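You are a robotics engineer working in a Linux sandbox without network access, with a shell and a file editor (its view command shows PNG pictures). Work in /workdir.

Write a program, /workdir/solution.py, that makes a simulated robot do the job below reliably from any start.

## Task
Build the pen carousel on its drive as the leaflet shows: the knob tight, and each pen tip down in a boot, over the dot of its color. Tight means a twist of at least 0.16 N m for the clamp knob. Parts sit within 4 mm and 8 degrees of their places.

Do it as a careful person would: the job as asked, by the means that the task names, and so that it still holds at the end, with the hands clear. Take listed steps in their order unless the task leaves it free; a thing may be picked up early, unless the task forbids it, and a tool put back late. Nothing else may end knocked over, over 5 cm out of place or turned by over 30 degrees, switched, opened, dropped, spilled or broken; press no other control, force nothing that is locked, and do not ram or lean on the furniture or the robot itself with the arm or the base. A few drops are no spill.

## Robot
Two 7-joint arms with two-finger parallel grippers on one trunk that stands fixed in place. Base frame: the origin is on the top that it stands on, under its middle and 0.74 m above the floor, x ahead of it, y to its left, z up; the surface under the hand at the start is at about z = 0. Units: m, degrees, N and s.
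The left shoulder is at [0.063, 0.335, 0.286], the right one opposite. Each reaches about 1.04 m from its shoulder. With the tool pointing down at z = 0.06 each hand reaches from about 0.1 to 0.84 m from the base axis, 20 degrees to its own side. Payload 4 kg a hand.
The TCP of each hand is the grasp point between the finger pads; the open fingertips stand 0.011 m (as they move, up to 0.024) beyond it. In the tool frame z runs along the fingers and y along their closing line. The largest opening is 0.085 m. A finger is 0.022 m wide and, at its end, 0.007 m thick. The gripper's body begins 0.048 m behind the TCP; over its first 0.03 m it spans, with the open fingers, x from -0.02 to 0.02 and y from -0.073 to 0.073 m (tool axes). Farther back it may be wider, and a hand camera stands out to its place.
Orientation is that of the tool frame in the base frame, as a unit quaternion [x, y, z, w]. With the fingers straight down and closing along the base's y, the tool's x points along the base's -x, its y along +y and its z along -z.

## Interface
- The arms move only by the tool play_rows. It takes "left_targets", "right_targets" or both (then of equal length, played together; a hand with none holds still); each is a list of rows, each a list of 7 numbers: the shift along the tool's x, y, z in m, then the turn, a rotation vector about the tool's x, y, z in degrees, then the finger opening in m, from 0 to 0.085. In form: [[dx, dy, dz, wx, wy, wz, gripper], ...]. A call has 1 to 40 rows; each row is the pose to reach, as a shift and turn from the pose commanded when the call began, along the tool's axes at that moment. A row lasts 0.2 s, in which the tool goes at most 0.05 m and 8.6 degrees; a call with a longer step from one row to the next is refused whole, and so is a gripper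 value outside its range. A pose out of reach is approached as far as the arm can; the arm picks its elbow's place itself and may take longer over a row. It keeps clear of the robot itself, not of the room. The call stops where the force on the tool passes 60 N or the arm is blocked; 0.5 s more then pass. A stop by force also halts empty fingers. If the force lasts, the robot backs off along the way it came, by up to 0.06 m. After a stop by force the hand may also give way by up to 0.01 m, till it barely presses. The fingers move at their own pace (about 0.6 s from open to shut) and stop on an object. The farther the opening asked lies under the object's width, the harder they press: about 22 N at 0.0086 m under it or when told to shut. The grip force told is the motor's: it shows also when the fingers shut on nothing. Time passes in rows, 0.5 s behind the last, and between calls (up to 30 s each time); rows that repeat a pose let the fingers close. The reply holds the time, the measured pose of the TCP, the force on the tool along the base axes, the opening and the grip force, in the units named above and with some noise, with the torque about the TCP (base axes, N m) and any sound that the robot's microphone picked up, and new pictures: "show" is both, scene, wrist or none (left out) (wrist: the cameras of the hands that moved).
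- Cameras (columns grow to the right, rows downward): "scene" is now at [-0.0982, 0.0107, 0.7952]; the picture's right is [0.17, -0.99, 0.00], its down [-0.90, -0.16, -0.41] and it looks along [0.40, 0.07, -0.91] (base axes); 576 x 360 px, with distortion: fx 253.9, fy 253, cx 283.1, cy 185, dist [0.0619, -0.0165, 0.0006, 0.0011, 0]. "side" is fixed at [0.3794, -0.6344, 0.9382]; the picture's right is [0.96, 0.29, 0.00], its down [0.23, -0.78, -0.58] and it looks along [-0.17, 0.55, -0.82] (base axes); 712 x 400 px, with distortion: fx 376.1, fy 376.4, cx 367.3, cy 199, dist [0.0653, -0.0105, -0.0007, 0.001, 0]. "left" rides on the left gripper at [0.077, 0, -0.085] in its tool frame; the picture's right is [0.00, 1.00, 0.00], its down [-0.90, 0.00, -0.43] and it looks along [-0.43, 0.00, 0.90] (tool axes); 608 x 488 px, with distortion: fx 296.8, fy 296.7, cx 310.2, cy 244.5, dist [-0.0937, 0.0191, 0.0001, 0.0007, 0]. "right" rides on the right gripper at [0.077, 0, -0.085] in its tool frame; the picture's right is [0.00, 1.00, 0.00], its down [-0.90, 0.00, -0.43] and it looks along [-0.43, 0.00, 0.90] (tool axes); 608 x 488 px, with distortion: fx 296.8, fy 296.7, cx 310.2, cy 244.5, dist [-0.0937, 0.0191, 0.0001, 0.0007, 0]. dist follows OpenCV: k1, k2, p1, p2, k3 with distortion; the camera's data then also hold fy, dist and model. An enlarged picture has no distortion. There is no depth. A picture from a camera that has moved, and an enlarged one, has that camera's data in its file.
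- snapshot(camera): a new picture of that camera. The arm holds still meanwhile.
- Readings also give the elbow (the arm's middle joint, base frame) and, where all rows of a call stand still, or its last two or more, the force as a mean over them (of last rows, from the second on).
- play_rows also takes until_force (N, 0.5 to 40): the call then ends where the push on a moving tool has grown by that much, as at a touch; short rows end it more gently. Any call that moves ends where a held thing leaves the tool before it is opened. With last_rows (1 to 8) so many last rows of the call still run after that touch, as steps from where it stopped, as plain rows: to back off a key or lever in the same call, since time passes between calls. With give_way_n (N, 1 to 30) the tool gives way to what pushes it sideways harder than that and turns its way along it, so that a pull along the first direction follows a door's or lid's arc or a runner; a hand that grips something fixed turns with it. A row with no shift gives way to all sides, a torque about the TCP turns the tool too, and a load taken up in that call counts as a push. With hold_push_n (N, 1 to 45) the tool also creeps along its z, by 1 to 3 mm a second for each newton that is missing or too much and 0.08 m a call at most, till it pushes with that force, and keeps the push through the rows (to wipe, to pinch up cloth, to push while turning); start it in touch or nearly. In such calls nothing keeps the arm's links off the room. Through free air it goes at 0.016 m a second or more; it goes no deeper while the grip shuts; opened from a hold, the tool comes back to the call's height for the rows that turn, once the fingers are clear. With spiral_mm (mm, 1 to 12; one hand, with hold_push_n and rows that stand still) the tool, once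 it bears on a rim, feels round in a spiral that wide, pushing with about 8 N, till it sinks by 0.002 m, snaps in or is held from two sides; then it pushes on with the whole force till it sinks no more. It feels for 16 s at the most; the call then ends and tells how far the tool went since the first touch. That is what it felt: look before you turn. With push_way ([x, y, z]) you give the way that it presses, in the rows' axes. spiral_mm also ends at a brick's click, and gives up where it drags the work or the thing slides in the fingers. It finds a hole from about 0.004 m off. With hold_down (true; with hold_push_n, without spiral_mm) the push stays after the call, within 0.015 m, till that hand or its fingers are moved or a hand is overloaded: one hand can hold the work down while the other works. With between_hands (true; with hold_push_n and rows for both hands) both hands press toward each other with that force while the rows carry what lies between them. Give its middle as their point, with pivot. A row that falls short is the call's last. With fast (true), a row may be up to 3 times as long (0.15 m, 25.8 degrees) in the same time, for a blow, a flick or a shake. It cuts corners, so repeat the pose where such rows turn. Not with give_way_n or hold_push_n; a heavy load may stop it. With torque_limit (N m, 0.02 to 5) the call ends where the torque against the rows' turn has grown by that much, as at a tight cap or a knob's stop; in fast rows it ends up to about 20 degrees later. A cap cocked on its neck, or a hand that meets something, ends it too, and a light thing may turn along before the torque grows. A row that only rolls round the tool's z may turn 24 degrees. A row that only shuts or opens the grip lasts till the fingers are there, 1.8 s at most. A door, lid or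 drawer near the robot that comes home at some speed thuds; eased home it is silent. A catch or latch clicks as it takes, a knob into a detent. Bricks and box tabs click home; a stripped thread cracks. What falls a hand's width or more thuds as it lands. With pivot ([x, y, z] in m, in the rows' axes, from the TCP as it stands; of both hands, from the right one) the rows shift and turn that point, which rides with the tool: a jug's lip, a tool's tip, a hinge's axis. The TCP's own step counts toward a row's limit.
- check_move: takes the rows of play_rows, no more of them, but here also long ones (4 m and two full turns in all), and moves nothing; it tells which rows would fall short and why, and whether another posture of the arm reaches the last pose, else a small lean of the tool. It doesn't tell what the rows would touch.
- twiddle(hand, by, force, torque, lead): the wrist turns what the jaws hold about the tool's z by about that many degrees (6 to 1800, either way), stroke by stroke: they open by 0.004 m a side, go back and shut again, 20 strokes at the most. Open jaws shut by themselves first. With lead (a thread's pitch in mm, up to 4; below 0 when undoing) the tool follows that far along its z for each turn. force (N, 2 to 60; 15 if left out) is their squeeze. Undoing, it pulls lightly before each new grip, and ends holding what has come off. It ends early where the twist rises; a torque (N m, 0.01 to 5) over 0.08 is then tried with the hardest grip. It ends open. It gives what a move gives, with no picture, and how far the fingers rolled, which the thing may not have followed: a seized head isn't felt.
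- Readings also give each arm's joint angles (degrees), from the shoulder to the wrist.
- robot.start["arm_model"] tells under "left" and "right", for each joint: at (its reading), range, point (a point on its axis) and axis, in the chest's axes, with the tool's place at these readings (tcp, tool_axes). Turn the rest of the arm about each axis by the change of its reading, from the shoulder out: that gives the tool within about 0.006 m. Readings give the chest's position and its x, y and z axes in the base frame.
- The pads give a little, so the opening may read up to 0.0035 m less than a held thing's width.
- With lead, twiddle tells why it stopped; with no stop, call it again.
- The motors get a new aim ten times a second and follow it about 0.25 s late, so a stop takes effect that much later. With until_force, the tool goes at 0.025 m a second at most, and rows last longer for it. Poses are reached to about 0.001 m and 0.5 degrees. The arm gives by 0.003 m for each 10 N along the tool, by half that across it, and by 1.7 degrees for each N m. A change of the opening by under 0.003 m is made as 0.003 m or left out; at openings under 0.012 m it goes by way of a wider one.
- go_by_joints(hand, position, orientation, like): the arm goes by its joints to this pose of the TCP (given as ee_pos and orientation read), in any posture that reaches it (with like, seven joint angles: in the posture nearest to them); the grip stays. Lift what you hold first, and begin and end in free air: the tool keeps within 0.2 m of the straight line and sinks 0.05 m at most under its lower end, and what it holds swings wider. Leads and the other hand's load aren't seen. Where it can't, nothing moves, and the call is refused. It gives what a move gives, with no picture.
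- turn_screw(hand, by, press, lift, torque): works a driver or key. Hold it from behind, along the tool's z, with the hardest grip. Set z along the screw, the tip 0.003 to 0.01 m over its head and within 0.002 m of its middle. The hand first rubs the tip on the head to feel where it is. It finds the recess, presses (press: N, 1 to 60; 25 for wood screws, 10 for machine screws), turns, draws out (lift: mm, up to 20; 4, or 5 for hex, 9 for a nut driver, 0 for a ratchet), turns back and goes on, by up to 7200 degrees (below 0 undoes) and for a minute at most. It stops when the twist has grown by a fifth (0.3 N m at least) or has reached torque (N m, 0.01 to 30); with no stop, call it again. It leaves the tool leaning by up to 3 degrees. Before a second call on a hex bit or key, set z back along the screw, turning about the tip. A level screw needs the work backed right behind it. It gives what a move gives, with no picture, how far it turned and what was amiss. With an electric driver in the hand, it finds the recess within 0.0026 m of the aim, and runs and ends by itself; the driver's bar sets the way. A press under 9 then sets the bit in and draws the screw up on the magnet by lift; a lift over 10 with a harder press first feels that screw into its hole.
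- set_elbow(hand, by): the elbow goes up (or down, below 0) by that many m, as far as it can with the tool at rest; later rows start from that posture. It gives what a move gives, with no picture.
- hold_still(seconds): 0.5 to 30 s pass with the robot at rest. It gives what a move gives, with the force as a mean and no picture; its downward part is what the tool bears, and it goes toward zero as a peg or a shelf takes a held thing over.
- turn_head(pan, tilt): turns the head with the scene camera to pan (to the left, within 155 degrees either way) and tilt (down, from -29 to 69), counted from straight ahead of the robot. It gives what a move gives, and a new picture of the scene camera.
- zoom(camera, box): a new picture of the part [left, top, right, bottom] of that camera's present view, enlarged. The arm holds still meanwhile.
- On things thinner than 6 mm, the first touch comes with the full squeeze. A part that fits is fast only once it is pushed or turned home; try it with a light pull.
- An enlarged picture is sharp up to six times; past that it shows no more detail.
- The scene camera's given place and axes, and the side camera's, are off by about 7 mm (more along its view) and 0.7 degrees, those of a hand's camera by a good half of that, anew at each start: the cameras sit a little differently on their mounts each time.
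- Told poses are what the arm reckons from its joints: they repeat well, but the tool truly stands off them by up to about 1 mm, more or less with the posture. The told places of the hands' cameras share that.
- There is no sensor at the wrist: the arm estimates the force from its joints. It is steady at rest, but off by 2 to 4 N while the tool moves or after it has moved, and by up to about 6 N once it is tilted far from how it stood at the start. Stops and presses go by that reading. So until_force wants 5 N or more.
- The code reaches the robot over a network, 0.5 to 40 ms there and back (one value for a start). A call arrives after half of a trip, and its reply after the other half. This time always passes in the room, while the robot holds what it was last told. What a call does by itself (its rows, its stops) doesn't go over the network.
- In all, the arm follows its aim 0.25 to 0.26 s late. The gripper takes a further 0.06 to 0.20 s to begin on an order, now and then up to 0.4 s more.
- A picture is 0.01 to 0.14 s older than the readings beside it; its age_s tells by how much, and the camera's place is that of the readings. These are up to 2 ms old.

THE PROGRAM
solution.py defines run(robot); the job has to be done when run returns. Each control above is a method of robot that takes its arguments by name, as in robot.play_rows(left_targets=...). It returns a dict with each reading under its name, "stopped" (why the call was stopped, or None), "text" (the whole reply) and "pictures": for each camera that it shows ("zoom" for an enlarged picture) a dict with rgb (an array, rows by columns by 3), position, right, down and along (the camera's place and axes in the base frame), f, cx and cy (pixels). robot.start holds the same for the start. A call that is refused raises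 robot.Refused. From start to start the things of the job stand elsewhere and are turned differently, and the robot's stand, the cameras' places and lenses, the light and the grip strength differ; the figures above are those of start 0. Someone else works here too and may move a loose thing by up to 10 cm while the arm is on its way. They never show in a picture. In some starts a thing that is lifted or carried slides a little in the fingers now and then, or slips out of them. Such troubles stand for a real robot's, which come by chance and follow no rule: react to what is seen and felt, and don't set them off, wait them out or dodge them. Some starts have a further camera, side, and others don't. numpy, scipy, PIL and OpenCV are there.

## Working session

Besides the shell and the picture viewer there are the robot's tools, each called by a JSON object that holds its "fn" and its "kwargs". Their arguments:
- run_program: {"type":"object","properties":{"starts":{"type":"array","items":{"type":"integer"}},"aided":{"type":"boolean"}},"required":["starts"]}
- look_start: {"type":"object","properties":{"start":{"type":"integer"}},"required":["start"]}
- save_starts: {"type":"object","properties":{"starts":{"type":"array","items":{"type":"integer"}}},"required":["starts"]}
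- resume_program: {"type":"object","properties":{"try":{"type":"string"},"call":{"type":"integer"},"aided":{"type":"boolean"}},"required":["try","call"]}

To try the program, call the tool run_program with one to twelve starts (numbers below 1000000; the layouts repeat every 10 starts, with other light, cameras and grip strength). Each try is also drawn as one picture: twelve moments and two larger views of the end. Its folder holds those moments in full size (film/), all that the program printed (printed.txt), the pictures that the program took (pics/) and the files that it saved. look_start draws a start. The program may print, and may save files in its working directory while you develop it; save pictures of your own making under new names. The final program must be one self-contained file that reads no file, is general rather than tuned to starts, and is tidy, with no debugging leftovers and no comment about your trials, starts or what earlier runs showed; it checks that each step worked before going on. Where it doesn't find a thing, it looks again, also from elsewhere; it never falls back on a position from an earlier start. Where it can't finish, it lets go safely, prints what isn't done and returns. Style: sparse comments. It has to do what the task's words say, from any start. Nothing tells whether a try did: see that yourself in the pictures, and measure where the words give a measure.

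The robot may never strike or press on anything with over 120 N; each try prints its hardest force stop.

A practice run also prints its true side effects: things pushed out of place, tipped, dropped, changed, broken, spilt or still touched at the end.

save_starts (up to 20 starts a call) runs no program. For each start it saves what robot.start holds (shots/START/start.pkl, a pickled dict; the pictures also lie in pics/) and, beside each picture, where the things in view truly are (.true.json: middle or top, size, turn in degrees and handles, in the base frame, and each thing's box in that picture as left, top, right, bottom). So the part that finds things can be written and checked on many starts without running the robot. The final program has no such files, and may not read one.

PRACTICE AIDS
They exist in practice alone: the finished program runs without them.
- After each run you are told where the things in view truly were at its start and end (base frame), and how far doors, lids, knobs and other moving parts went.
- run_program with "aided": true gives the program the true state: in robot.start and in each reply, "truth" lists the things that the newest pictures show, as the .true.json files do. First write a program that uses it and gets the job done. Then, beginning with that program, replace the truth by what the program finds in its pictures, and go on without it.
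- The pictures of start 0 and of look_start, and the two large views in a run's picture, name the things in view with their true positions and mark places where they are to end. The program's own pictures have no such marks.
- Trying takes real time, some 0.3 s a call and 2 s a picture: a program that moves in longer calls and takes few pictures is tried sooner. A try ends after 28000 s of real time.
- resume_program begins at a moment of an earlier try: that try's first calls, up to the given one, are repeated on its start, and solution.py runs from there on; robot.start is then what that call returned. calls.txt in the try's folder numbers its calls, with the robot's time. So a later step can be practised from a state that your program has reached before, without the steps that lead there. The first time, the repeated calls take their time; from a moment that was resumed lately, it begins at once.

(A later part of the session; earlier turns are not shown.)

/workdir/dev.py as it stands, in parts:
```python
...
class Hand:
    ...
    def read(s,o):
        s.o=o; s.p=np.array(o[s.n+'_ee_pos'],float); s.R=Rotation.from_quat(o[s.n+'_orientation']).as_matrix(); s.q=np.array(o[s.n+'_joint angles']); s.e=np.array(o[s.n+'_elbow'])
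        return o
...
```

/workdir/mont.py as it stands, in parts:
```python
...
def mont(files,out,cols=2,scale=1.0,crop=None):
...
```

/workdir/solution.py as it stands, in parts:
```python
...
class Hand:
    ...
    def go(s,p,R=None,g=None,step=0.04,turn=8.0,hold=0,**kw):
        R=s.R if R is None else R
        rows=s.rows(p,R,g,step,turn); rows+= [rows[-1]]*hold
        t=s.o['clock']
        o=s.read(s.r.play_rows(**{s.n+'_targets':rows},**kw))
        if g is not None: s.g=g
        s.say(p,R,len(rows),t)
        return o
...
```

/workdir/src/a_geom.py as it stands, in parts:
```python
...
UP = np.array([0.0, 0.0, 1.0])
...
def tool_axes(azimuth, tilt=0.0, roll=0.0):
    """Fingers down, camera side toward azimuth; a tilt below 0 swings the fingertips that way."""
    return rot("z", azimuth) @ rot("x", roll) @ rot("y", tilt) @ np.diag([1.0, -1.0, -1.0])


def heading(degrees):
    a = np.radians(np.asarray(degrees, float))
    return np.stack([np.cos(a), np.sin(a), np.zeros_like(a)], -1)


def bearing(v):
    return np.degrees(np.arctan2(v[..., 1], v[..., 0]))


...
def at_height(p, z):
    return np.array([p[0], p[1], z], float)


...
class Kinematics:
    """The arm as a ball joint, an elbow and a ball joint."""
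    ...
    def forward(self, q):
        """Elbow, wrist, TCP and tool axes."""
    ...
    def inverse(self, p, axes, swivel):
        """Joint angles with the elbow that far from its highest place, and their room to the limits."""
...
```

```bash
cd /workdir && cat cal1.py && cat meas.py && cat mont.py && cat t1.py && ls runs shots shots/0 shots/0/pics
```

```text
import pickle,cv2,numpy as np
from scipy.spatial.transform import Rotation as Rot
from scipy.optimize import least_squares
np.set_printoptions(precision=4,suppress=True,linewidth=200)
def cam(pic,d=np.zeros(6)):
    R=np.array([pic['right'],pic['down'],pic['along']]).T
    u,_,vt=np.linalg.svd(R); R=u@vt
    return np.array(pic['position'])+R@d[:3], R@Rot.from_rotvec(d[3:6]).as_matrix()
def proj(pic,P,d=np.zeros(6),fs=1):
    c,R=cam(pic,d); v=(np.atleast_2d(P)-c)@R
    return v[:,:2]/v[:,2:]*pic['f']*fs+[pic['cx'],pic['cy']]
def ray(pic,uv,z,d=np.zeros(6)):
    c,R=cam(pic,d); uv=np.atleast_2d(uv).astype(float)
    v=np.c_[(uv-[pic['cx'],pic['cy']])/pic['f'],np.ones(len(uv))]@R.T
    return c+v*((z-c[2])/v[:,2:])
def dots(pic):
    im=cv2.GaussianBlur(pic['rgb'].astype(np.float32),(0,0),0.8)
    mn=im.min(2); t=0.6*np.percentile(mn,80)
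    m=(mn>t).astype(np.uint8)
    cs,h=cv2.findContours(m,cv2.RETR_CCOMP,cv2.CHAIN_APPROX_NONE)
    out=[]
    for c,hh in zip(cs,h[0]):
        if hh[3]<0 or len(c)<30: continue
        e=cv2.fitEllipse(c); a=cv2.contourArea(c)
        if abs(a/(np.pi*e[1][0]*e[1][1]/4)-1)<0.03:
            P=ray(pic,c[:,0],0.03); r=np.linalg.norm(P-P.mean(0),axis=1)
            if 0.005<r.mean()<0.009 and r.std()<0.0005: out.append((e[0],P.mean(0),r.mean()))
    return out
if __name__=='__main__':
    L=pickle.load(open('runs/005_start3/log.pkl','rb'))
    obs=[]
    for l in L[:9]+L[10:12]:
        D=dots(l[4]); 
        for uv,P,r in D:
            k=int(round(np.degrees(np.arctan2(P[1]+0.028,P[0]-0.317))/45))%8
            obs.append((l[4],np.array(uv),k))
        print(len(D),np.mean([d[2] for d in D]))
    def res(x,free):
        a=x[3]+np.arange(8)*np.pi/4
        P=np.c_[x[0]+x[4]*np.cos(a),x[1]+x[4]*np.sin(a),np.full(8,x[2])]
        return np.concatenate([proj(p,P[k],x[5:11],1+x[11]*free)[0]-uv for p,uv,k in obs]+[[x[11]*1e-3]])
    for free in (0,1):
        r=least_squares(res,[0.333,-0.045,0.03,0,0.065]+[0]*7,args=(free,),x_scale=0.01)
        print(r.x, np.degrees(r.x[[3,8,9,10]]), r.fun.std())
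        e=r.fun[:-1].reshape(-1,2); 
        for l in L[:12]:
            i=[j for j,o in enumerate(obs) if o[0] is l[4]]
            if i: print('  ',e[i].mean(0),e[i].std(0),l[4]['f'],l[4]['age_s'])
        if not free: np.save('cal5.npy',r.x)
from cal1 import *
from mont import mont
def rect(pic,d,o,ex,ey,w,h,ppm=8,grid=5,lab=''):
    # view on the plane o + a*ex + b*ey (mm), a in [-w,w], b in [-h,h]
    a,b=np.meshgrid(np.arange(-w*ppm,w*ppm)/ppm,-np.arange(-h*ppm,h*ppm)/ppm)
    P=np.array(o)+(a[...,None]*np.array(ex)+b[...,None]*np.array(ey))*1e-3
    uv=proj(pic,P.reshape(-1,3),d).reshape(*a.shape,2).astype(np.float32)
    im=cv2.remap(np.ascontiguousarray(pic['rgb'][:,:,::-1]),uv[...,0],uv[...,1],cv2.INTER_CUBIC)
    im=(255*(im/255.)**0.7).astype(np.uint8)
    ov=im.copy()
    for v in range(-(w//grid)*grid,w,grid):
        cv2.line(ov,((v+w)*ppm,0),((v+w)*ppm,im.shape[0]),(255,255,0) if v else (0,0,255),1)
        if v%(2*grid)==0: cv2.putText(im,str(v),((v+w)*ppm+2,10),0,0.35,(0,255,255))
    for v in range(-(h//grid)*grid,h,grid):
        cv2.line(ov,(0,(h-v)*ppm),(im.shape[1],(h-v)*ppm),(255,255,0) if v else (0,0,255),1)
        if v%(2*grid)==0: cv2.putText(im,str(v),(0,(h-v)*ppm-2),0,0.35,(0,255,255))
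    im=cv2.addWeighted(im,0.7,ov,0.3,0)
    cv2.putText(im,lab,(20,im.shape[0]-5),0,0.5,(255,255,255))
    return im
def tri(obs,d):
    A=np.zeros((3,3));b=np.zeros(3)
    for pic,uv in obs:
        c,R=cam(pic,d); v=R@np.r_[(np.array(uv)-[pic['cx'],pic['cy']])/pic['f'],1]; v/=np.linalg.norm(v)
        M=np.eye(3)-np.outer(v,v); A+=M; b+=M@c
    p=np.linalg.solve(A,b)
    return p,[np.round(proj(pic,p,d)[0]-uv,1) for pic,uv in obs]
import cv2, numpy as np, sys
def mont(files,out,cols=2,scale=1.0,crop=None):
    ims=[]
    for f in files:
        im=cv2.imread(f) if isinstance(f,str) else f
        if crop: im=im[crop[1]:crop[3],crop[0]:crop[2]]
        ims.append(cv2.resize(im,None,fx=scale,fy=scale,interpolation=cv2.INTER_CUBIC))
    h=max(i.shape[0] for i in ims); w=max(i.shape[1] for i in ims)
    rows=(len(ims)+cols-1)//cols
    o=np.zeros((rows*h,cols*w,3),np.uint8)
    for k,i in enumerate(ims):
        o[(k//cols)*h:(k//cols)*h+i.shape[0],(k%cols)*w:(k%cols)*w+i.shape[1]]=i
    cv2.imwrite(out,o)
if __name__=='__main__':
    mont(sys.argv[4:],sys.argv[1],int(sys.argv[2]),float(sys.argv[3]))
def run(robot):
    L=Hand(robot,'left'); R=Hand(robot,'right')
    D=np.array([0.3167,-0.0248,0]); Z=np.array([0,0,1.])
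    L.joints([0.35,0.2,0.12],ori(-100,-50)); L.zoom(D+Z*0.1,0.025,'k')
    R.joints(D+Z*0.128,ori(50))
    for tq in (0.3,0.3,0.3,0.45,0.7,1.2):
        t=R.o['clock'];p=R.p
        o=R.read(robot.twiddle(hand='right',by=900,force=15,torque=tq,lead=1.0)); print(tq,end=' '); R.say(p,R.R,0,t)
        L.zoom(D+Z*0.1,0.025,'k')
        R.joints(at_height(D,R.p[2]),ori(50))
    dump()
runs:
002_start1
003_start3
004_start3
005_start3
006_start3
007_start3
008_start3
009_start3
010_start3

shots:
0
1
10
11
12
13
14
15
16
17
18
19
2
3
4
5
6
7
8
9

shots/0:
pics
start.pkl

shots/0/pics:
000_left.json
000_left.png
000_left.true.json
000_right.json
000_right.png
000_right.true.json
000_scene.json
000_scene.png
000_scene.true.json
000_side.json
000_side.png
000_side.true.json
```

View /workdir/start0/pics/000_scene.png

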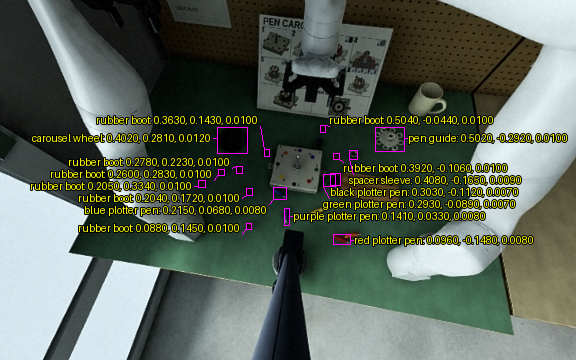

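```bash
cd /workdir && python3 -c "
import pickle,numpy as np,cv2
from mont import mont
L=pickle.load(open('runs/006_start3/log.pkl','rb'))
S=[l for l in L if l[0]=='s']
print(len(S),S[0][4]['rgb'].shape,S[0][4]['f'],S[0][4].keys())
mont([np.ascontiguousarray(l[4]['rgb'][:,:,::-1]) for l in S],'v/a.png',4,0.7)
st=pickle.load(open('shots/0/start.pkl','rb'))
print(st.keys())
for t in st['truth'] if 'truth' in st else []: print(t)
"; cat shots/0/pics/000_scene.true.json | head -c 1500; cat m1.py
```

```text
12 (486, 608, 3) 456.4 dict_keys(['position', 'right', 'down', 'along', 'f', 'cx', 'cy', 'age_s', 'rgb'])
dict_keys(['stopped', 'text', 'clock', 'left_ee_pos', 'left_orientation', 'left_ft_force', 'left_ft_torque', 'left_width', 'left_finger_force', 'left_joint angles', 'left_elbow', 'right_ee_pos', 'right_orientation', 'right_ft_force', 'right_ft_torque', 'right_width', 'right_finger_force', 'right_joint angles', 'right_elbow', 'chest position', 'chest axes', 'head pan, tilt', 'pictures', 'arm_model'])
{"time_s": 0.0, "things": [{"name": "carousel wheel", "centre": [0.402, 0.281, 0.012], "size": [0.11, 0.11, 0.024], "yaw": -96.0, "tilt": 0, "foot_top_z": [0.0, 0.024], "box": [217, 127, 247, 153]}, {"name": "rubber boot", "centre": [0.392, -0.106, 0.01], "size": [0.016, 0.016, 0.019], "yaw": -179.0, "tilt": 0, "foot_top_z": [0.0, 0.019], "box": [333, 153, 339, 159]}, {"name": "rubber boot", "centre": [0.278, 0.223, 0.01], "size": [0.016, 0.016, 0.019], "yaw": 129.0, "tilt": 0, "foot_top_z": [0.0, 0.019], "box": [236, 166, 242, 173]}, {"name": "rubber boot", "centre": [0.204, 0.172, 0.01], "size": [0.016, 0.016, 0.019], "yaw": 59.0, "tilt": 0, "foot_top_z": [0.0, 0.019], "box": [246, 188, 252, 195]}, {"name": "rubber boot", "centre": [0.088, 0.145, 0.01], "size": [0.016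, 0.016, 0.019], "yaw": 167.0, "tilt": 0, "foot_top_z": [0.0, 0.019], "box": [246, 223, 251, 229]}, {"name": "rubber boot", "centre": [0.504, -0.044, 0.01], "size": [0.016, 0.016, 0.019], "yaw": -12.0, "tilt": 0, "foot_top_z": [0.0, 0.019], "box": [320, 125, 325, 132]}, {"name": "rubber boot", "centre": [0.363, 0.143, 0.01], "size": [0.016, 0.016, 0.019], "yaw": -75.0, "tilt": 0, "foot_top_z": [0.0, 0.019], "box": [264, 149, 269, 156]}, {"name": "rubber boot", "centre": [0.26, 0.283, 0.01], "size": [0.016, 0.016, 0.019], "yaw": -19.0, "tilt": 0, "foot_top_z": [0.0, 0.019], "box": [218, 169, 224, 175]}, {"name": "rubber boot", "centre": [0.205, 0.334, 0.01], "size": [0.016, 0.016, 0.019], "yaw": 7.0, "tilt": 0, from meas import *
L=pickle.load(open('runs/006_start3/log.pkl','rb')); L5=pickle.load(open('runs/005_start3/log.pkl','rb')); x=np.load('cal5.npy'); d=x[5:11]
W=[l[4] for l in L if l[0]=='wheel']; z=np.zeros(6)
s=1/0.8
def m(k,u,v,c,r): return W[k],np.array([u*s-608*c,v*s-486*r])
for n,o in (('hub',[m(0,1211,212,2,0),m(1,240,616,0,1),m(2,728,590,1,1)]),('sock',[m(0,1248,63,2,0),m(1,278,466,0,1)]),('sock',[m(0,1182,316,2,0),m(1,212,677,0,1)])):
    print(n,tri(o,z))
h=tri([m(0,1211,212,2,0),m(1,240,616,0,1)],z)[0]
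S=[l[4] for l in L if l[0]=='s']; s=1/0.6
def m(k,u,v): return S[k],np.array([u*s-608*(k%4),v*s-486*(k//4)])
for n,o in (('r1',[m(0,216,80),m(1,577,181),m(5,388,411)]),('r2',[m(0,215,155),m(1,575,239),m(5,403,478)]),('r3',[m(1,710,182),m(5,533,411),m(4,170,488)]),('r4',[m(1,697,239),m(5,534,478),m(4,171,543)])):
    print(n,tri(o,d))
W[1]=dict(W[1],rgb=np.clip(W[1]['rgb']*2.,0,255).astype(np.uint8))
u=heading=np.array([W[1]['right']]); 
ims=[rect(W[1],z,[h[0],h[1],h[2]-0.013],[1,0,0],[0,1,0],60,60,5),rect(L5[-1][4],d,[0.29,-0.27,0.045],[0,-1,0],[1,0,0],130,75,3,10)]
mont(ims,'v/a.png',2)
ims=[]
for k in range(10):
    p=pickle.load(open(f'shots/{k}/start.pkl','rb'))['pictures']['scene']
    X,Y=np.meshgrid(np.arange(0.85,-0.25,-0.004),np.arange(0.75,-0.75,-0.004),indexing='ij')
    c,R=cam(p); v=(np.c_[X.ravel(),Y.ravel(),0*X.ravel()]-c)@R
    uv=cv2.projectPoints(v,np.zeros(3),np.zeros(3),np.array([[p['f'],0,p['cx']],[0,p['fy'],p['cy']],[0,0,1]]),p['dist'])[0].reshape(*X.shape,2).astype(np.float32)
    im=cv2.remap(p['rgb'][:,:,::-1].copy(),uv[...,0],uv[...,1],1); im=(255*(im/255.)**0.6).astype(np.uint8)
    for y in (0.5,0.6,-0.6): cv2.line(im,(int((0.75-y)/0.004),0),(int((0.75-y)/0.004),400),(0,255,255))
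    for xx in (0,0.6): cv2.line(im,(0,int((0.85-xx)/0.004)),(400,int((0.85-xx)/0.004)),(0,255,255))
    ims.append(im)
mont(ims,'v/b.png',4)
```

View /workdir/v/a.png

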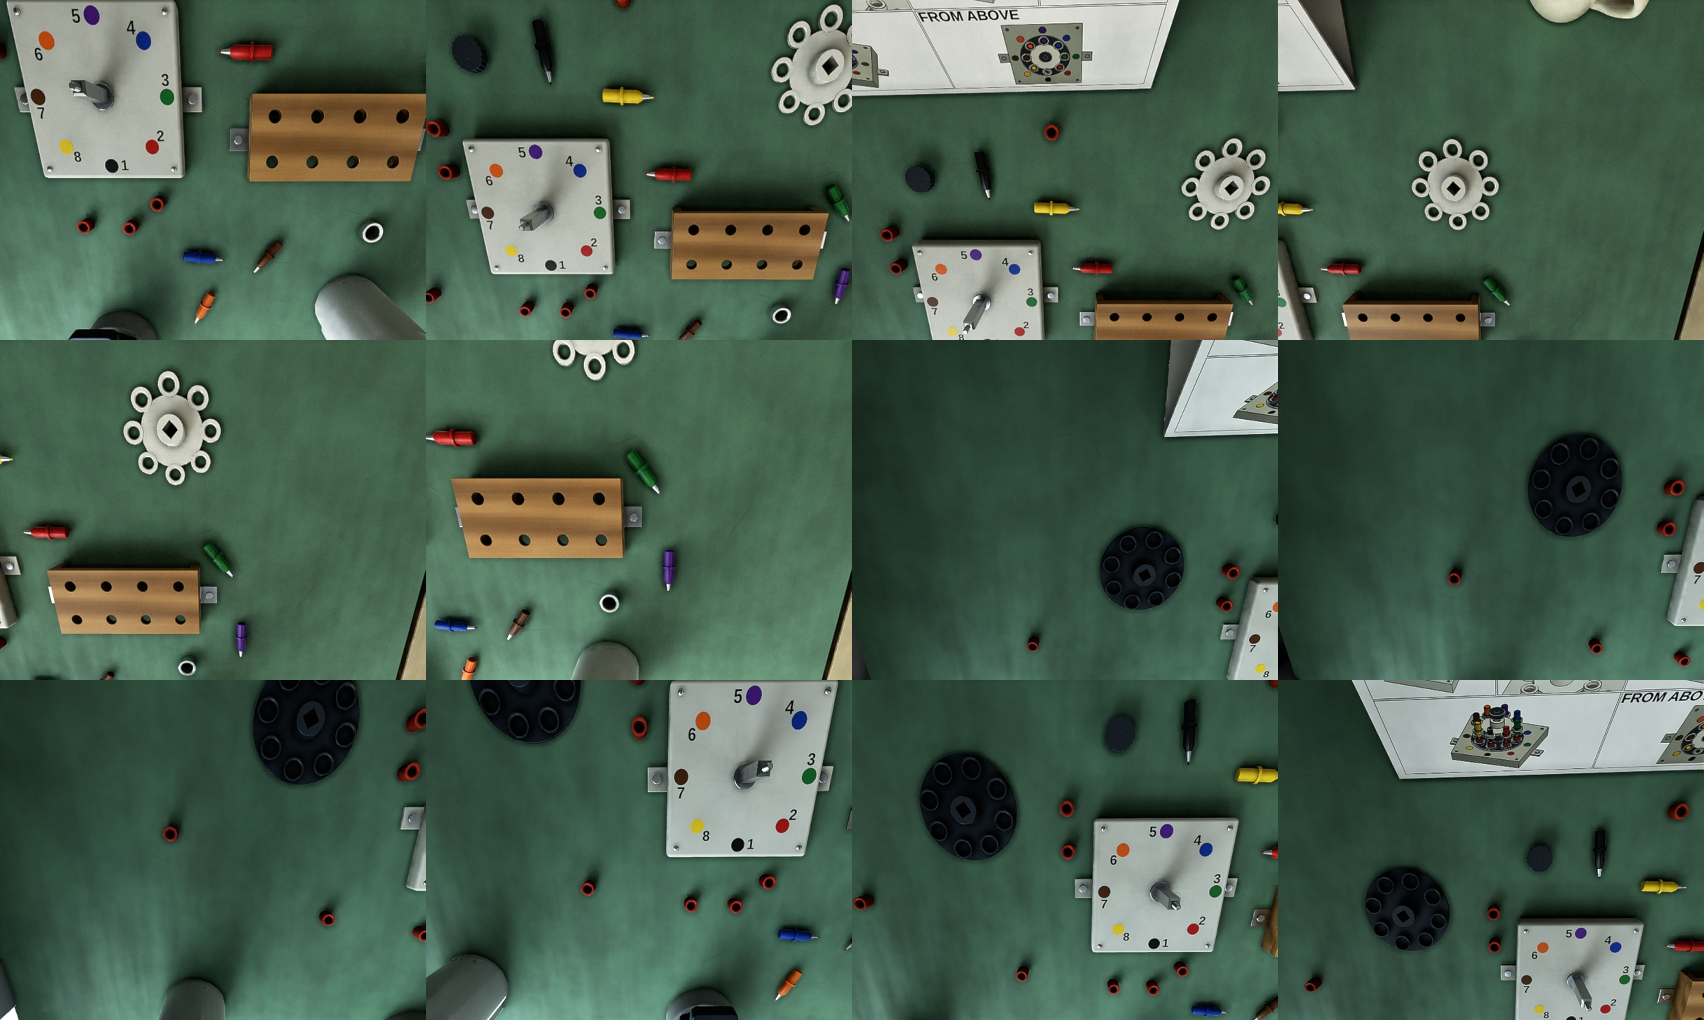

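```bash
cd /workdir && python3 -c "
import pickle,numpy as np
exec(open('src/a_geom.py').read())
np.set_printoptions(precision=3,suppress=True,linewidth=200)
for k in range(12):
    s=pickle.load(open(f'shots/{k}/start.pkl','rb'))
    print(k,s['left_ee_pos'],s['left_orientation'],s['left_elbow'],s['right_ee_pos'],s['right_orientation'],s['pictures']['left']['f'],s['pictures']['left']['cx'],s['pictures']['left']['rgb'].shape)
K=Kinematics(s['arm_model']['left'],np.array(s['chest position']));print(K.length,K.range,K.shoulder)
print({k:v for k,v in s['pictures']['left'].items() if k!='rgb'})
print(s['text'][:1500])
"; grep -n REFUSED -B3 runs/009_start3/printed.txt | cut -c1-400; sed -n 1,12p runs/009_start3/calls.txt | cut -c1-200
```

```text
0 [0.4385, 0.4488, 0.3841] [0.0, 1.0, 0.001, 0.001] [0.1871, 0.2591, 0.6809] [0.3755, 0.0112, 0.2848] [-0.001, 1.0, -0.001, -0.001] 296.8 310.2 (488, 608, 3)
1 [0.3807, 0.2578, 0.3706] [-0.001, 1.0, 0.0, -0.001] [0.083, 0.3539, 0.7048] [0.3653, -0.0891, 0.3563] [0.0, 1.0, 0.001, 0.0] 296.8 310.2 (488, 608, 3)
2 [0.3628, 0.0978, 0.3741] [0.001, 1.0, 0.0, 0.0] [0.1269, 0.3059, 0.7008] [0.3717, -0.2719, 0.3461] [0.001, 1.0, 0.0, 0.001] 296.8 310.2 (488, 608, 3)
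3 [0.418, 0.1914, 0.284] [0.0, 1.0, 0.0, 0.0] [0.1591, 0.338, 0.6949] [0.3574, -0.1181, 0.3899] [0.0, 1.0, 0.0, 0.0] 296.8 310.2 (488, 608, 3)
4 [0.3561, 0.1209, 0.3725] [0.0, 1.0, 0.001, 0.0] [0.114, 0.319, 0.7031] [0.4247, -0.1766, 0.3065] [0.0, 1.0, 0.0, 0.0] 296.8 310.2 (488, 608, 3)
5 [0.5235, 0.3154, 0.2994] [0.003, 1.0, 0.0, 0.0] [0.2721, 0.504, 0.605] [0.4454, -0.1151, 0.2936] [0.0, 1.0, 0.0, 0.0] 296.8 310.2 (488, 608, 3)
6 [0.4452, 0.1149, 0.2891] [0.0, 1.0, 0.0, 0.0] [0.22, 0.3209, 0.675] [0.4731, -0.2678, 0.3179] [0.0, 1.0, 0.0, 0.0] 296.8 310.2 (488, 608, 3)
7 [0.3547, 0.1259, 0.3735] [0.0, 1.0, 0.0, 0.001] [0.1128, 0.326, 0.703] [0.4759, -0.263, 0.3084] [0.001, 1.0, 0.0, 0.001] 296.8 310.2 (488, 608, 3)
8 [0.4074, 0.2133, 0.3121] [-0.001, 1.0, -0.001, 0.0] [0.173, 0.415, 0.6822] [0.4842, -0.2461, 0.3] [0.0, 1.0, 0.001, 0.0] 296.8 310.2 (488, 608, 3)
9 [0.3235, 0.1914, 0.3775] [0.002, 1.0, 0.002, 0.001] [0.0489, 0.3441, 0.706] [0.4522, -0.0829, 0.3197] [0.002, 1.0, 0.0, -0.001] 296.8 310.2 (488, 608, 3)
10 [0.4382, 0.4341, 0.3693] [0.0, 1.0, 0.0, 0.0] [0.186, 0.246, 0.6778] [0.3759, 0.0059, 0.3626] [0.0, 1.0, 0.0, 0.0] 296.8 310.2 (488, 608, 3)
11 [0.4326, 0.329, 0.3352] [0.0, 1.0, 0.0, 0.0] [0.197, 0.537, 0.626] [0.3671, -0.0814, 0.326] [0.0, 1.0, 0.0, 0.0] 296.8 310.2 (488, 608, 3)
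[0.421 0.314 0.31 ] [[-175.  175.]
 [-126.  126.]
 [-175.  175.]
 [   2.  145.]
 [-175.  175.]
 [-117.  117.]
 [-175.  175.]] [0.06  0.33  0.286]
{'position': array([0.356, 0.329, 0.42 ]), 'right': array([-0.002,  1.   , -0.   ]), 'down': array([0.902, 0.002, 0.431]), 'along': array([ 0.431,  0.001, -0.902]), 'f': 296.8, 'cx': 310.2, 'cy': 244.5, 'fy': 296.7, 'dist': array([-0.094,  0.019,  0.   ,  0.001,  0.   ]), 'model': 'radial', 'age_s': 0.049}
clock: 0.0
left_ee_pos: [0.4326, 0.329, 0.3352]
left_orientation: [0.0, 1.0, 0.0, 0.0]
left_ft_force: [0.0, 0.0, 0.0]
left_ft_torque: [0.0, 0.0, 0.0]
left_width: 0.0851
left_finger_force: 0.1
left_joint angles: [-53.7, 36.9, -94.9, 90.2, 36.8, 92.7, 139.6]
left_elbow: [0.197, 0.537, 0.626]
right_ee_pos: [0.3671, -0.0814, 0.326]
right_orientation: [0.0, 1.0, 0.0, 0.0]
right_ft_force: [0.0, 0.0, 0.0]
right_ft_torque: [0.0, 0.0, 0.0]
right_width: 0.0851
right_finger_force: 0.1
right_joint angles: [26.1, 12.8, -16.1, 89.0, 3.6, 78.7, 137.4]
right_elbow: [0.145, -0.2951, 0.6972]
chest position: [0.0001, -0.0001, 0.2858]
chest axes: [[1.0, -0.0002, 0.0], [0.0002, 1.0, 0.0], [0.0, 0.0, 1.0]]
head pan, tilt: [-0.9, 62.9]
109-[ 0.0209 -0.0002  0.0607] [0.5466 0.0029 0.8374]
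110-l 4 t 1.4 [ 0.4373 -0.0926  0.1745] e [-0.9  0.5  0.5] [ 0.1  0.1 -0. ] q [ 22.  38.  -2. 112.  90. -50. -37.] F [-1.1, 1.4, -1.5] w 0.012 42.6
111-[ 0.0004  0.0037 -1.    ]
112:REFUSED [0.2762 0.016  0.1922] [ 64.   4.   0. 139.  65.  11.  99.] it found no way there; nothing moved
1 7.8 s go_by_joints
2 14.1 s go_by_joints
3 15.5 s play_rows
4 15.6 s zoom
5 16.3 s play_rows
6 17.4 s play_rows
7 18.3 s play_rows
8 19.6 s play_rows
9 21.9 s go_by_joints
10 22.6 s play_rows
11 26.9 s play_rows
12 27.8 s play_rows
```

```bash
cd /workdir && cat > src/b_room.py <<'EOF'


LENS = np.array([0.077, 0.0, -0.085])
CELL = 0.004
GRID = np.stack(np.meshgrid(np.arange(-0.2, 0.9, CELL), np.arange(-0.8, 0.8, CELL), [0.0], indexing="ij"), -1)[:, :, 0]
TALL = 0.3


def fingertip(opening):
    """How far the fingertips stand beyond the TCP."""
    return math.sqrt(0.057 ** 2 - (opening / 2 - 0.0055) ** 2) - 0.0323


def hand_balls(opening):
    """Balls (x, y, z, radius) in the tool frame that make up the gripper and its camera."""
    tip, y = fingertip(opening), opening / 2
    side = [(x, y + 0.0035, tip - z, 0.0035) for x in (-0.008, 0, 0.008) for z in (0.003, 0.009, 0.016, 0.024, 0.033)]
    side += [(x, y + 0.0085, tip - z, 0.005) for x in (-0.0065, 0, 0.0065) for z in (0.0115, 0.02, 0.03)]
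    side += [(0, y + out, -0.031, 0.015) for out in (0.008, 0.022)]
    side += [(0, out, z, 0.023) for out in (0.018, 0.05) for z in (-0.062, -0.08)]
    body = [(0, 0, -z, 0.05) for z in (0.125, 0.165, 0.21, 0.26)]
    body += [(-0.036, 0, -0.103, 0.026), (0.055, 0, -0.11, 0.026), (0.083, 0, -0.1, 0.028)]
    return np.vstack([side, np.array(side) * [1, -1, 1, 1], body])


def posed(balls, p, axes):
    centres = p[..., None, :] + balls[:, :3] @ np.swapaxes(axes, -1, -2)
    return np.concatenate([centres, np.broadcast_to(balls[:, 3:], centres.shape[:-1] + (1,))], -1)


def block(centre, top, radius=0.0, half=(0.0, 0.0), yaw=0.0):
    """An upright prism on a rectangle that is grown by radius."""
    return centre[0], centre[1], yaw, half[0], half[1], radius, top


def outside(prism, points):
    """Horizontal distance of points from a block, below 0 within its rounding."""
    x, y, yaw, length, width, radius, _ = prism
    c, s = math.cos(math.radians(yaw)), math.sin(math.radians(yaw))
    dx, dy = points[..., 0] - x, points[..., 1] - y
    return np.hypot(np.maximum(np.abs(c * dx + s * dy) - length, 0),
                    np.maximum(np.abs(c * dy - s * dx) - width, 0)) - radius


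class Room:
    """What stands where: the robot's own posts, the fixtures, the parts, and all ground not seen to be free."""

    def __init__(self):
        self.posts, self.fixtures, self.parts = [], [], []
        self.wall = 0.5
        self.to_unknown = np.zeros(GRID.shape[:2])
        self.unknown_top = 0.2

    def blocks(self, skip=None):
        return self.fixtures + [b for part in self.parts if part is not skip for b in part.blocks()]

    def free_radius(self, points):
        cells = (points[..., :2] - GRID[0, 0, :2]) / CELL
        return ndimage.map_coordinates(self.to_unknown, cells.reshape(-1, 2).T, order=1).reshape(cells.shape[:-1])

    def gaps(self, balls, skip=None):
        """Distance of each ball from the nearest thing, up to 0.05."""
        flat = balls.reshape(-1, 4)
        z, radius = flat[:, 2], flat[:, 3]
        gap = np.hypot(self.free_radius(flat), np.maximum(z - self.unknown_top, 0))
        gap = np.minimum(gap, np.minimum(self.wall - flat[:, 1], radius + 0.05))
        for prisms in (self.posts, self.blocks(skip)):
            low = np.flatnonzero(z - radius < max([b[6] for b in prisms], default=0) + 0.05)
            near, least = flat[low], gap[low]
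            for prism in prisms:
                across, over = outside(prism, near), near[:, 2] - prism[6]
                least = np.minimum(least, np.hypot(np.maximum(across, 0), np.maximum(over, 0)))
            gap[low] = least
        return (gap - radius).reshape(balls.shape[:-1])
EOF
cat > src/c_view.py <<'EOF'


DRIVE_TOP, DOT_RING, DOT_RADIUS = 0.0263, 0.067, 0.0075


def patch(centre, half, step):
    """Points of a level square, indexed by x and y."""
    line = np.arange(-round(half / step), round(half / step) + 1) * step
    return np.stack(np.meshgrid(line, line, [0.0], indexing="ij"), -1)[:, :, 0] + centre


def sample(image, pixels, border=0):
    flat = np.asarray(pixels, np.float32).reshape(-1, pixels.shape[-2], 2)
    values = cv2.remap(image, flat, None, cv2.INTER_LINEAR, borderValue=(border,) * 4)
    return values.reshape(pixels.shape[:-1] + image.shape[2:])


class View:
    """An enlarged picture of a hand camera; mount corrects the told place of the camera."""

    def __init__(self, picture, mount, hand):
        self.rgb = np.asarray(picture["rgb"], np.float32)
        told = np.array([picture[key] for key in ("right", "down", "along")]).T
        self.told = np.array(picture["position"]), Rotation.from_matrix(told).as_matrix()
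        self.focal, self.middle = picture["f"], np.array([picture["cx"], picture["cy"]])
        self.hand = hand
        self.correct(mount)

    def correct(self, mount):
        place, axes = self.told
        self.place, self.axes = place + axes @ mount[:3], axes @ Rotation.from_rotvec(mount[3:]).as_matrix()

    def depth(self, points):
        return np.maximum((points - self.place) @ self.axes[:, 2], 1e-3)

    def pixel(self, points):
        return (points - self.place) @ self.axes[:, :2] * (self.focal / self.depth(points))[..., None] + self.middle

    def ground(self, pixels, z):
        rays = (np.asarray(pixels) - self.middle) / self.focal @ self.axes[:, :2].T + self.axes[:, 2]
        return self.place + rays * ((z - self.place[2]) / np.minimum(rays[..., 2:], -0.05))

    def at(self, image, points):
        return sample(image, self.pixel(points))


def dot_places(drive):
    """The dots of a drive at (x, y, z, yaw)."""
    return drive[:3] + DOT_RING * heading(drive[3] + 45 * np.arange(8))


def spot_drive(view):
    """The likeliest ring of eight dots on a white plate, and how clear it is."""
    step = 0.0015
    points = patch(view.ground(np.array(view.rgb.shape[1::-1]) / 2, DRIVE_TOP), 0.24, step)
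    pale = view.at(view.rgb.min(2), points)
    radius = np.linalg.norm(patch(0, 0.012, step), axis=-1)
    core, rim = [cv2.filter2D(pale, -1, (k / k.sum()).astype(np.float32))
                 for k in (radius < 0.0055, (radius > 0.0085) & (radius < 0.0115))]
    dot = np.clip((rim - core) / (rim + 20), 0, 0.5)
    best = (0.0, None)
    for yaw in np.arange(-22.5, 22.5, 2.5):
        shifts = np.round(DOT_RING / step * heading(yaw + 45 * np.arange(8))[:, :2]).astype(int)
        score = np.sort([np.roll(dot, tuple(-s), (0, 1)) for s in shifts], 0)[:3].mean(0)
        cell = np.unravel_index(score.argmax(), score.shape)
        if score[cell] > best[0]:
            best = float(score[cell]), np.append(points[cell], yaw)
    return best


def find_dots(view, drive):
    """Number, pixel and colour relative to the plate of each dot that shows whole."""
    found = []
    for k, place in enumerate(dot_places(drive)):
        points = patch(place, 0.016, 0.00025)
        rgb = view.at(view.rgb, points)
        pale = cv2.GaussianBlur(rgb.min(2), (0, 0), 1.5)
        white, dark = np.percentile(pale, 70), np.median(pale[52:77, 52:77])
        labels = ndimage.label(pale < (white + dark) / 2)[0]
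        inside = labels == labels[64, 64]
        if not labels[64, 64] or dark > 0.75 * white:
            continue
        middle = points[inside].mean(0)
        radius = np.linalg.norm(points - middle, axis=-1)
        size = math.sqrt(inside.sum() / math.pi) * 0.00025
        if abs(size - DOT_RADIUS) < 0.0007 and radius[inside].max() < size + 0.0007:
            plate = np.median(rgb[(radius > 0.009) & (radius < 0.011)], 0)
            found.append((k, view.pixel(middle), np.median(rgb[radius < 0.005], 0) / plate))
    return found


def calibrate(views, drive):
    """Fits the drive's pose and the camera's mount to the dots in several views."""
    dots = [(view, found) for view in views for found in [find_dots(view, drive)] if len(found) >= 3]

    def errors(x):
        misses = [x[4:] / ([0.03] * 3 + [0.05] * 3), [(x[2] - DRIVE_TOP) / 0.005]]
        for view, found in dots:
            view.correct(x[4:])
            places = dot_places(x[:4])[[k for k, _, _ in found]]
            off = view.pixel(places) - [pixel for _, pixel, _ in found]
            misses.append((off * view.depth(places)[:, None] / view.focal).ravel() * 1000)
        return np.concatenate(misses)

    fit = least_squares(errors, np.r_[drive, np.zeros(6)], x_scale=[1, 1, 1, 500] + [1] * 6, loss="soft_l1", f_scale=0.5)
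    for view in views:
        view.correct(fit.x[4:])
    return fit.x[:4], fit.x[4:], len(dots), float(np.sqrt(np.mean(fit.fun ** 2)))
EOF
cat > src/e_arm.py <<'EOF'


class Trouble(Exception):
    """A step that didn't work and has to be tried anew."""


class Arm:
    def __init__(self, robot, name, room):
        self.robot, self.name, self.room = robot, name, room
        self.kinematics = Kinematics(robot.start["arm_model"][name], np.array(robot.start["chest position"]))
        self.shoulder = self.kinematics.shoulder
        self.side = np.sign(self.shoulder[1])
        self.other = self.drive = self.load = None
        self.mount = np.zeros(6)
        self.read(robot.start)
        self.aim = self.p, self.axes
        self.opening = min(self.width, 0.085)

    def read(self, reply):
        self.p = np.array(reply[self.name + "_ee_pos"], float)
        self.axes = Rotation.from_quat(reply[self.name + "_orientation"]).as_matrix()
        self.q = np.array(reply[self.name + "_joint angles"], float)
        self.width = reply[self.name + "_width"]
        self.force = np.array(reply[self.name + "_ft_force"], float)
        self.stopped = reply.get("stopped")
        if self.stopped:
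            self.aim = self.p, self.axes
        return reply

    def link_balls(self, q):
        """The forearm's balls, then the upper arm's."""
        elbow, wrist, _, _ = self.kinematics.forward(q)
        points = [wrist + t * (elbow - wrist) for t in (0, 0.25, 0.5, 0.75, 1)]
        points += [elbow + t * (self.shoulder - elbow) for t in (0.25, 0.5, 0.75)]
        radii = np.broadcast_to([0.065, 0.055, 0.055, 0.055, 0.07, 0.06, 0.06, 0.06], wrist.shape[:-1] + (8,))
        return np.concatenate([np.stack(points, -2), radii[..., None]], -1)

    def arm_gaps(self, q):
        """Distance of the links and the gripper's body from the room and from the other arm."""
        other = self.other
        rest = np.vstack([other.link_balls(other.q), posed(hand_balls(0.085)[::-1][:13], other.p, other.axes),
                          [np.append(other.p, 0.06)]])
        _, _, p, axes = self.kinematics.forward(q)
        links = self.link_balls(q)
        balls = np.concatenate([links, posed(np.vstack([hand_balls(0.04)[-7:], [0, 0, -0.03, 0.07]]), p, axes)], -2)
        between = np.linalg.norm(balls[..., None, :3] - rest[:, :3], axis=-1) - balls[..., 3:] - rest[:, 3]
        return np.concatenate([self.room.gaps(links[..., :6, :]), between.min(-1) - 0.01, links[..., :1, 2] - 0.09], -1)

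    def posture(self, p, axes):
        """For each path (poses along the last axis) the best joint angles, and a merit that is below 0 if none will do."""
        swivels = np.array([0.0, -20, 20, -40, 40, -60, 60]).reshape((-1,) + (1,) * (p.ndim - 1))
        q, room = self.kinematics.inverse(p + 0 * swivels[..., None], axes, swivels)
        ease = np.minimum((room - [8, 6, 8, 1, 8, 5, 10]).min(-1), np.minimum(np.abs(q[..., 5]) - 14, q[..., 3] - 25))
        ease = np.where(np.abs(np.diff(q, axis=-2, prepend=q[..., :1, :])).max(-1) < 60, ease, -1).min(-1)
        merit = np.minimum(ease / 20, 1)
        able = merit > 0
        merit[able] = np.minimum(merit[able], self.arm_gaps(q[able]).min((-1, -2)) / 0.03)
        merit = np.where(merit > 0, merit * (1 - np.abs(swivels[..., 0]) / 200), -1)
        best = merit.argmax(0)[None]
        return np.take_along_axis(q, best[..., None, None], 0)[0], merit.max(0)

    def passable(self, start, end):
        """Whether turning all joints evenly from start to end is free, and tame enough for go_by_joints."""
        q = np.linspace(start, end, int(np.abs(end - start).max() / 3) + 8)
        _, _, p, axes = self.kinematics.forward(q)
        way = p[-1] - p[0]
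        along = np.clip((p - p[0]) @ way / (way @ way + 1e-9), 0, 1)
        if np.linalg.norm(p - p[0] - along[:, None] * way, axis=1).max() > 0.17:
            return False
        if p[:, 2].min() < min(p[0, 2], p[-1, 2]) - 0.035:
            return False
        balls = hand_balls(max(self.width, self.opening))
        balls = posed(balls if self.load is None else np.vstack([balls, self.load.balls()]), p, axes)
        gaps = np.hstack([np.minimum(self.room.gaps(balls), balls[..., 2] - balls[..., 3]), self.arm_gaps(q)])
        return bool((gaps >= np.minimum(np.minimum(gaps[0], gaps[-1]) * 0.85 - 0.001, 0.025)).all())

    def waypoints(self, goal):
        """Postures over both ends, between them, and in the open in front of the shoulder."""
        _, _, ends, frames = self.kinematics.forward(np.array([self.q, goal]))
        turn = Rotation.from_matrix(frames[0].T @ frames[1]).as_rotvec()
        poses = [(ends[0] + t * (ends[1] - ends[0]) + rise * UP, frames[0] @ Rotation.from_rotvec(t * turn).as_matrix())
                 for t in (0, 0.25, 0.5, 0.75, 1) for rise in (0.06, 0.15)]
        poses += [(at_height(self.shoulder, 0.3) + 0.33 * heading(way), tool_axes(way + spin))
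                  for way in self.side * np.array([-60, -30, 0]) for spin in range(-150, 151, 50)]
        p, axes = np.array([p for p, _ in poses]), np.array([axes for _, axes in poses])
        q, merit = self.posture(p[:, None], axes[:, None])
        free = self.room.gaps(posed(hand_balls(0.085), p, axes)).min(-1) > 0.02
        return list(q[(merit > 0) & free, 0])

    def travel(self, p, axes, goal):
        """Goes by the joints to a pose with the posture goal, over waypoints where needed."""
        nodes = np.array([self.q, goal] + self.waypoints(goal))
        cost = np.abs(nodes[:, None] - nodes).max(-1) + 25
        here, checked = 0, set()
        while here != 1:
            route = [here]
            following = dijkstra(cost, indices=1, directed=False, return_predecessors=True)[1]
            while route[-1] != 1:
                route.append(following[route[-1]])
                if route[-1] < 0:
                    raise Trouble("the %s arm has no free way" % self.name)
            legs = [leg for leg in zip(route, route[1:]) if leg not in checked]
            barred = next((leg for leg in legs if not self.passable(*nodes[list(leg)])), None)
            checked.update(legs[:legs.index(barred)] if barred else legs)
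            if not barred:
                pose = (p, axes) if route[1] == 1 else self.kinematics.forward(nodes[route[1]])[2:]
                if self.swing(*pose, nodes[route[1]]):
                    here = route[1]
                    continue
                barred = here, route[1]
            cost[barred] = cost[barred[::-1]] = 0

    def swing(self, p, axes, like):
        self.aim, before = (p, axes), self.aim
        try:
            self.read(self.robot.go_by_joints(hand=self.name, position=p.tolist(), like=like.tolist(),
                                              orientation=Rotation.from_matrix(axes).as_quat().tolist()))
        except self.robot.Refused:
            self.aim = before
            return False
        if self.stopped:
            raise Trouble(self.stopped)
        return True

    def go_to(self, poses):
        """Travels to the handiest of these poses; False if none can be reached."""
        p, axes = np.array([p for p, _ in poses]), np.array([axes for _, axes in poses])
        q, merit = self.posture(p[:, None], axes[:, None])
        free = (merit > 0) & (self.room.gaps(posed(hand_balls(self.opening), p, axes)).min(-1) > 0.01)
        best = np.argmax(np.where(free, merit - np.abs(q[:, 0] - self.q).max(-1) / 300, -9))
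        if free[best]:
            self.travel(p[best], axes[best], q[best, 0])
        return bool(free[best])

    def move(self, p, axes=None, step=0.045, opening=None, **options):
        """A straight move; returns why it stopped, or None."""
        start, frame = self.aim
        axes = frame if axes is None else axes
        self.opening = self.opening if opening is None else opening
        whole = np.r_[frame.T @ (p - start), Rotation.from_matrix(frame.T @ axes).as_rotvec(degrees=True)]
        count = math.ceil(max(np.linalg.norm(whole[:3]) / step, np.linalg.norm(whole[3:]) / 8, 1))
        rows = [[*(whole * k).tolist(), float(self.opening)] for k in np.linspace(0, 1, min(count, 40) + 1)[1:]]
        self.aim = np.array(p), axes
        self.read(self.robot.play_rows(**{self.name + "_targets": rows}, **options))
        return self.stopped

    def grip(self, opening):
        return self.move(self.aim[0], opening=opening)

    def zoom(self, box):
        picture = self.robot.zoom(camera=self.name, box=[int(round(v)) for v in box])["pictures"]["zoom"]
        return View(picture, self.mount, posed(hand_balls(self.width), self.p, self.axes))

    def look(self, target, radius):
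        """An enlarged picture of a ball of that radius."""
        lens = self.robot.start["pictures"][self.name]
        size = np.array(lens["rgb"].shape[1::-1])
        x, y, z = self.axes.T @ (target - self.p) - LENS
        ahead = max(0.9 * z - 0.43 * x, 0.03)
        middle = np.array([lens["cx"], lens["cy"]]) + lens["f"] * np.array([y, -0.9 * x - 0.43 * z]) / ahead
        half = size / size[1] * np.clip(lens["f"] * radius / ahead, size[1] / 12, size[1] / 2)
        middle = np.clip(middle, half, size - half)
        return self.zoom([*(middle - half), *(middle + half)])
EOF
sed -i 's/^from scipy.spatial.transform import Rotation/from scipy.sparse.csgraph import dijkstra\nfrom scipy.spatial.transform import Rotation/' src/a_geom.py
cat > devlog.py <<'EOF'


# ---- development only
import pickle, time as _time
np.set_printoptions(precision=4, suppress=True, linewidth=200)
LOG = []
class Spy:
    def __init__(s, robot):
        s.r = robot; s.Refused = robot.Refused; s.start = dict(robot.start); s.n = 0; s.t = s.start.get('clock', 0); s.last = s.start
        if 'arm_model' not in s.start or 'left' not in s.start.get('pictures', {}) or 'right' not in s.start.get('pictures', {}):
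            z = pickle.load(open('/workdir/shots/0/start.pkl', 'rb'))
            s.start['arm_model'] = z['arm_model']; s.start['pictures'] = z['pictures']
        s.f = open('trace.txt', 'w'); s.truth = s.start.get('truth')
    def say(s, *a):
        print(*a, file=s.f); s.f.flush()
    def __getattr__(s, name):
        def call(**kw):
            try: o = getattr(s.r, name)(**kw)
            except s.Refused as e:
                s.say('   REFUSED', name, {k: np.round(v, 3) for k, v in kw.items() if k in ('position', 'like')}, e); raise
            s.n += 1
            h = kw.get('hand') or kw.get('camera') or ('left' if 'left_targets' in kw else 'right')
            if o.get('truth'): s.truth = o['truth']
            if name in ('zoom', 'snapshot'):
                pic = dict(o['pictures'].get('zoom') or o['pictures'][h])
                pic['rgb'] = cv2.imencode('.png', pic['rgb'])[1]
                LOG.append(dict(n=s.n, hand=h, pic=pic, truth=o.get('truth'), read={k[len(h) + 1:]: v for k, v in s.last.items() if k.startswith(h)}))
                s.say(s.n, name, h[0], kw.get('box'), '#', len(LOG) - 1)
            else:
                s.last = o; dt = o['clock'] - s.t; s.t = o['clock']
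                opt = {k: v for k, v in kw.items() if k not in ('hand', 'left_targets', 'right_targets', 'position', 'orientation', 'like')}
                rows = kw.get(h + '_targets')
                s.say(s.n, name[:4], h[0], '%.0f+%.1f' % (s.t, dt), np.array(o[h + '_ee_pos']), 'q', np.round(o[h + '_joint angles']).astype(int), 'F', o[h + '_ft_force'], 'w', o[h + '_width'], o[h + '_finger_force'],
                      (len(rows), np.round(np.array(rows[-1])[[0, 1, 2, 6]] * 1000, 1).tolist()) if rows else '', opt or '', o['stopped'] or '',
                      *[l for l in o['text'].split('\n') if l and not l.startswith(('clock', 'left_', 'right_', 'chest', 'head', 'stopped')) and 'joints allow' not in l])
            return o
        return call
def dump(): pickle.dump(LOG, open('log.pkl', 'wb'))
EOF
cat > t2.py <<'EOF'
def run(robot):
    robot = Spy(robot); room = Room()
    L, R = Arm(robot, 'left', room), Arm(robot, 'right', room); L.other, R.other = R, L
    room.posts = [block(a.shoulder, 0.33, 0.05) for a in (L, R)] + [block((0, 0), 0.9, 0.05)]
    def park(a): return a.go_to([(np.array([0.36, a.side * y, 0.4]), tool_axes(0)) for y in ((0.33,) if a.side > 0 else (0.45,))])
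    try:
        try: print(park(R), park(L))
        except Trouble as e: print(e, park(L), park(R))
        drive = None
        views = {L: [], R: []}
        for a, ys in ((R, (-0.42, -0.15)), (L, (0.32, 0.08))):
            for i, y in enumerate(ys):
                for x in (0.44, 0.32, 0.2)[::1 - 2 * i]:
                    if a.go_to([(np.array([x, y, 0.34]), tool_axes(0))]): views[a].append(a.zoom([124, 0, 484, 290]))
                    else: print('no', x, y)
            s, d = max((spot_drive(v) for v in views[a]), key=lambda t: t[0])
            drive = d if drive is None else drive
            way = bearing(drive - np.r_[a.shoulder, 0])
            for spin, z, tilt in ((0, 0.17, 0), (-100 * a.side, 0.15, 0), (100 * a.side, 0.2, 0)):
                ax = tool_axes(way + spin, tilt)
                if a.go_to([(at_height(drive, z) - ax[:, 0] * 0.04, ax)]): views[a].append(a.look(drive[:3], 0.1))
            print(a.name, s, d, *calibrate(views[a], drive))
            park(a)
    finally: dump()
EOF
cat src/a_geom.py src/b_room.py src/c_view.py src/e_arm.py devlog.py t2.py > solution.py
cat > x1.py <<'EOF'
import pickle,time
exec(''.join(open(f).read() for f in ('src/a_geom.py','src/b_room.py','src/c_view.py','src/e_arm.py')))
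np.set_printoptions(precision=4,suppress=True,linewidth=200)
L=pickle.load(open('runs/006_start3/log.pkl','rb'))
V=[View(l[4],np.zeros(6),None) for l in L if l[0]=='s']
for v in V:
    t=time.time(); s,d=spot_drive(v); print(round(s,2),d,len(find_dots(v,d)) if d is not None else 0,round(time.time()-t,2))
L=pickle.load(open('runs/005_start3/log.pkl','rb'))
V=[View(l[4],np.zeros(6),None) for l in L[:9]]
print(calibrate(V,spot_drive(V[0])[1])); print(np.load('cal5.npy'))
EOF
python3 x1.py
cat > sim.py <<'EOF'
# kinematic stand-in for the robot, to test planning offline
import pickle, numpy as np
from scipy.spatial.transform import Rotation
class Fake:
    class Refused(Exception): pass
    def __init__(s,k):
        s.start=pickle.load(open(f'/workdir/shots/{k}/start.pkl','rb')); s.o=dict(s.start); s.n=0
    def go_by_joints(s,hand,position,orientation,like):
        o=s.o=dict(s.o); o['clock']+=np.abs(np.array(like)-o[hand+'_joint angles']).max()/20+.5
        o[hand+'_ee_pos']=position; o[hand+'_orientation']=orientation; o[hand+'_joint angles']=like; s.n+=1
        return o
EOF
cat > x2.py <<'EOF'
import time
from sim import *
exec(''.join(open(f).read() for f in ('src/a_geom.py','src/b_room.py','src/c_view.py','src/e_arm.py')))
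for k in range(20):
    robot=Fake(k); room=Room(); t=time.time()
    L, R = Arm(robot, 'left', room), Arm(robot, 'right', room); L.other, R.other = R, L
    room.posts = [block(a.shoulder, 0.33, 0.05) for a in (L, R)] + [block((0, 0), 0.9, 0.05)]
    def park(a): return a.go_to([(np.array([0.36, a.side * y, 0.4]), tool_axes(0)) for y in ((0.33,) if a.side > 0 else (0.45,))])
    try: r=[park(R),park(L)]
    except Trouble as e: r=[e,park(L),park(R)]
    n=robot.n
    for a, ys in ((R, (-0.42, -0.15)), (L, (0.32, 0.08))):
        for i, y in enumerate(ys):
            for x in (0.44, 0.32, 0.2)[::1 - 2 * i]:
                r.append(int(a.go_to([(np.array([x, y, 0.34]), tool_axes(0))])))
        park(a)
    print(k,r,n,robot.n,round(robot.o['clock']),round(time.time()-t,2))
EOF
python3 x2.py
```

```text
0.5 [ 0.3158 -0.0262  0.0263 -2.5   ] 8 0.17
0.5 [ 0.3133 -0.0265  0.0263  0.    ] 8 0.16
0.48 [ 0.3134 -0.0231  0.0263  0.    ] 7 0.16
0.15 [  0.6647  -0.1401   0.0263 -22.5   ] 0 0.17
0.17 [  0.5647  -0.1402   0.0263 -22.5   ] 0 0.16
0.17 [  0.4656  -0.1402   0.0263 -22.5   ] 0 0.16
0.1 [  0.6641   0.5365   0.0263 -22.5   ] 0 0.17
0.1 [  0.5671   0.5366   0.0263 -22.5   ] 0 0.16
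0.08 [  0.4653   0.2258   0.0263 -22.5   ] 0 0.16
0.5 [ 0.316  -0.0248  0.0263 -2.5   ] 8 0.16
0.5 [ 0.3157 -0.0251  0.0263 -2.5   ] 8 0.15
0.5 [ 0.3155 -0.0257  0.0263  0.    ] 7 0.16
(array([ 0.3168, -0.0247,  0.0267, -0.518 ]), array([-0.0012,  0.0017,  0.0042,  0.0132, -0.003 ,  0.0079]), 9, 0.15417939327961572)
[ 0.3167 -0.0248  0.0264 -0.0013  0.0669 -0.0012  0.0017  0.0048  0.0134 -0.0015  0.0006  0.    ]Traceback (most recent call last):
  File "/workdir/x2.py", line 9, in <module>
    try: r=[park(R),park(L)]
                    ~~~~^^^
  File "/workdir/x2.py", line 8, in park
    def park(a): return a.go_to([(np.array([0.36, a.side * y, 0.4]), tool_axes(0)) for y in ((0.33,) if a.side > 0 else (0.45,))])
                        ~~~~~~~^^^^^^^^^^^^^^^^^^^^^^^^^^^^^^^^^^^^^^^^^^^^^^^^^^^^^^^^^^^^^^^^^^^^^^^^^^^^^^^^^^^^^^^^^^^^^^^^^^^
  File "<string>", line 423, in go_to
  File "<string>", line 392, in travel
Trouble: the left arm has no free way

During handling of the above exception, another exception occurred:

Traceback (most recent call last):
  File "/workdir/x2.py", line 10, in <module>
    except Trouble as e: r=[e,park(L),park(R)]
                              ~~~~^^^
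  File "/workdir/x2.py", line 8, in park
    def park(a): return a.go_to([(np.array([0.36, a.side * y, 0.4]), tool_axes(0)) for y in ((0.33,) if a.side > 0 else (0.45,))])
                        ~~~~~~~^^^^^^^^^^^^^^^^^^^^^^^^^^^^^^^^^^^^^^^^^^^^^^^^^^^^^^^^^^^^^^^^^^^^^^^^^^^^^^^^^^^^^^^^^^^^^^^^^^^
  File "<string>", line 423, in go_to
  File "<string>", line 392, in travel
Trouble: the left arm has no free way
```

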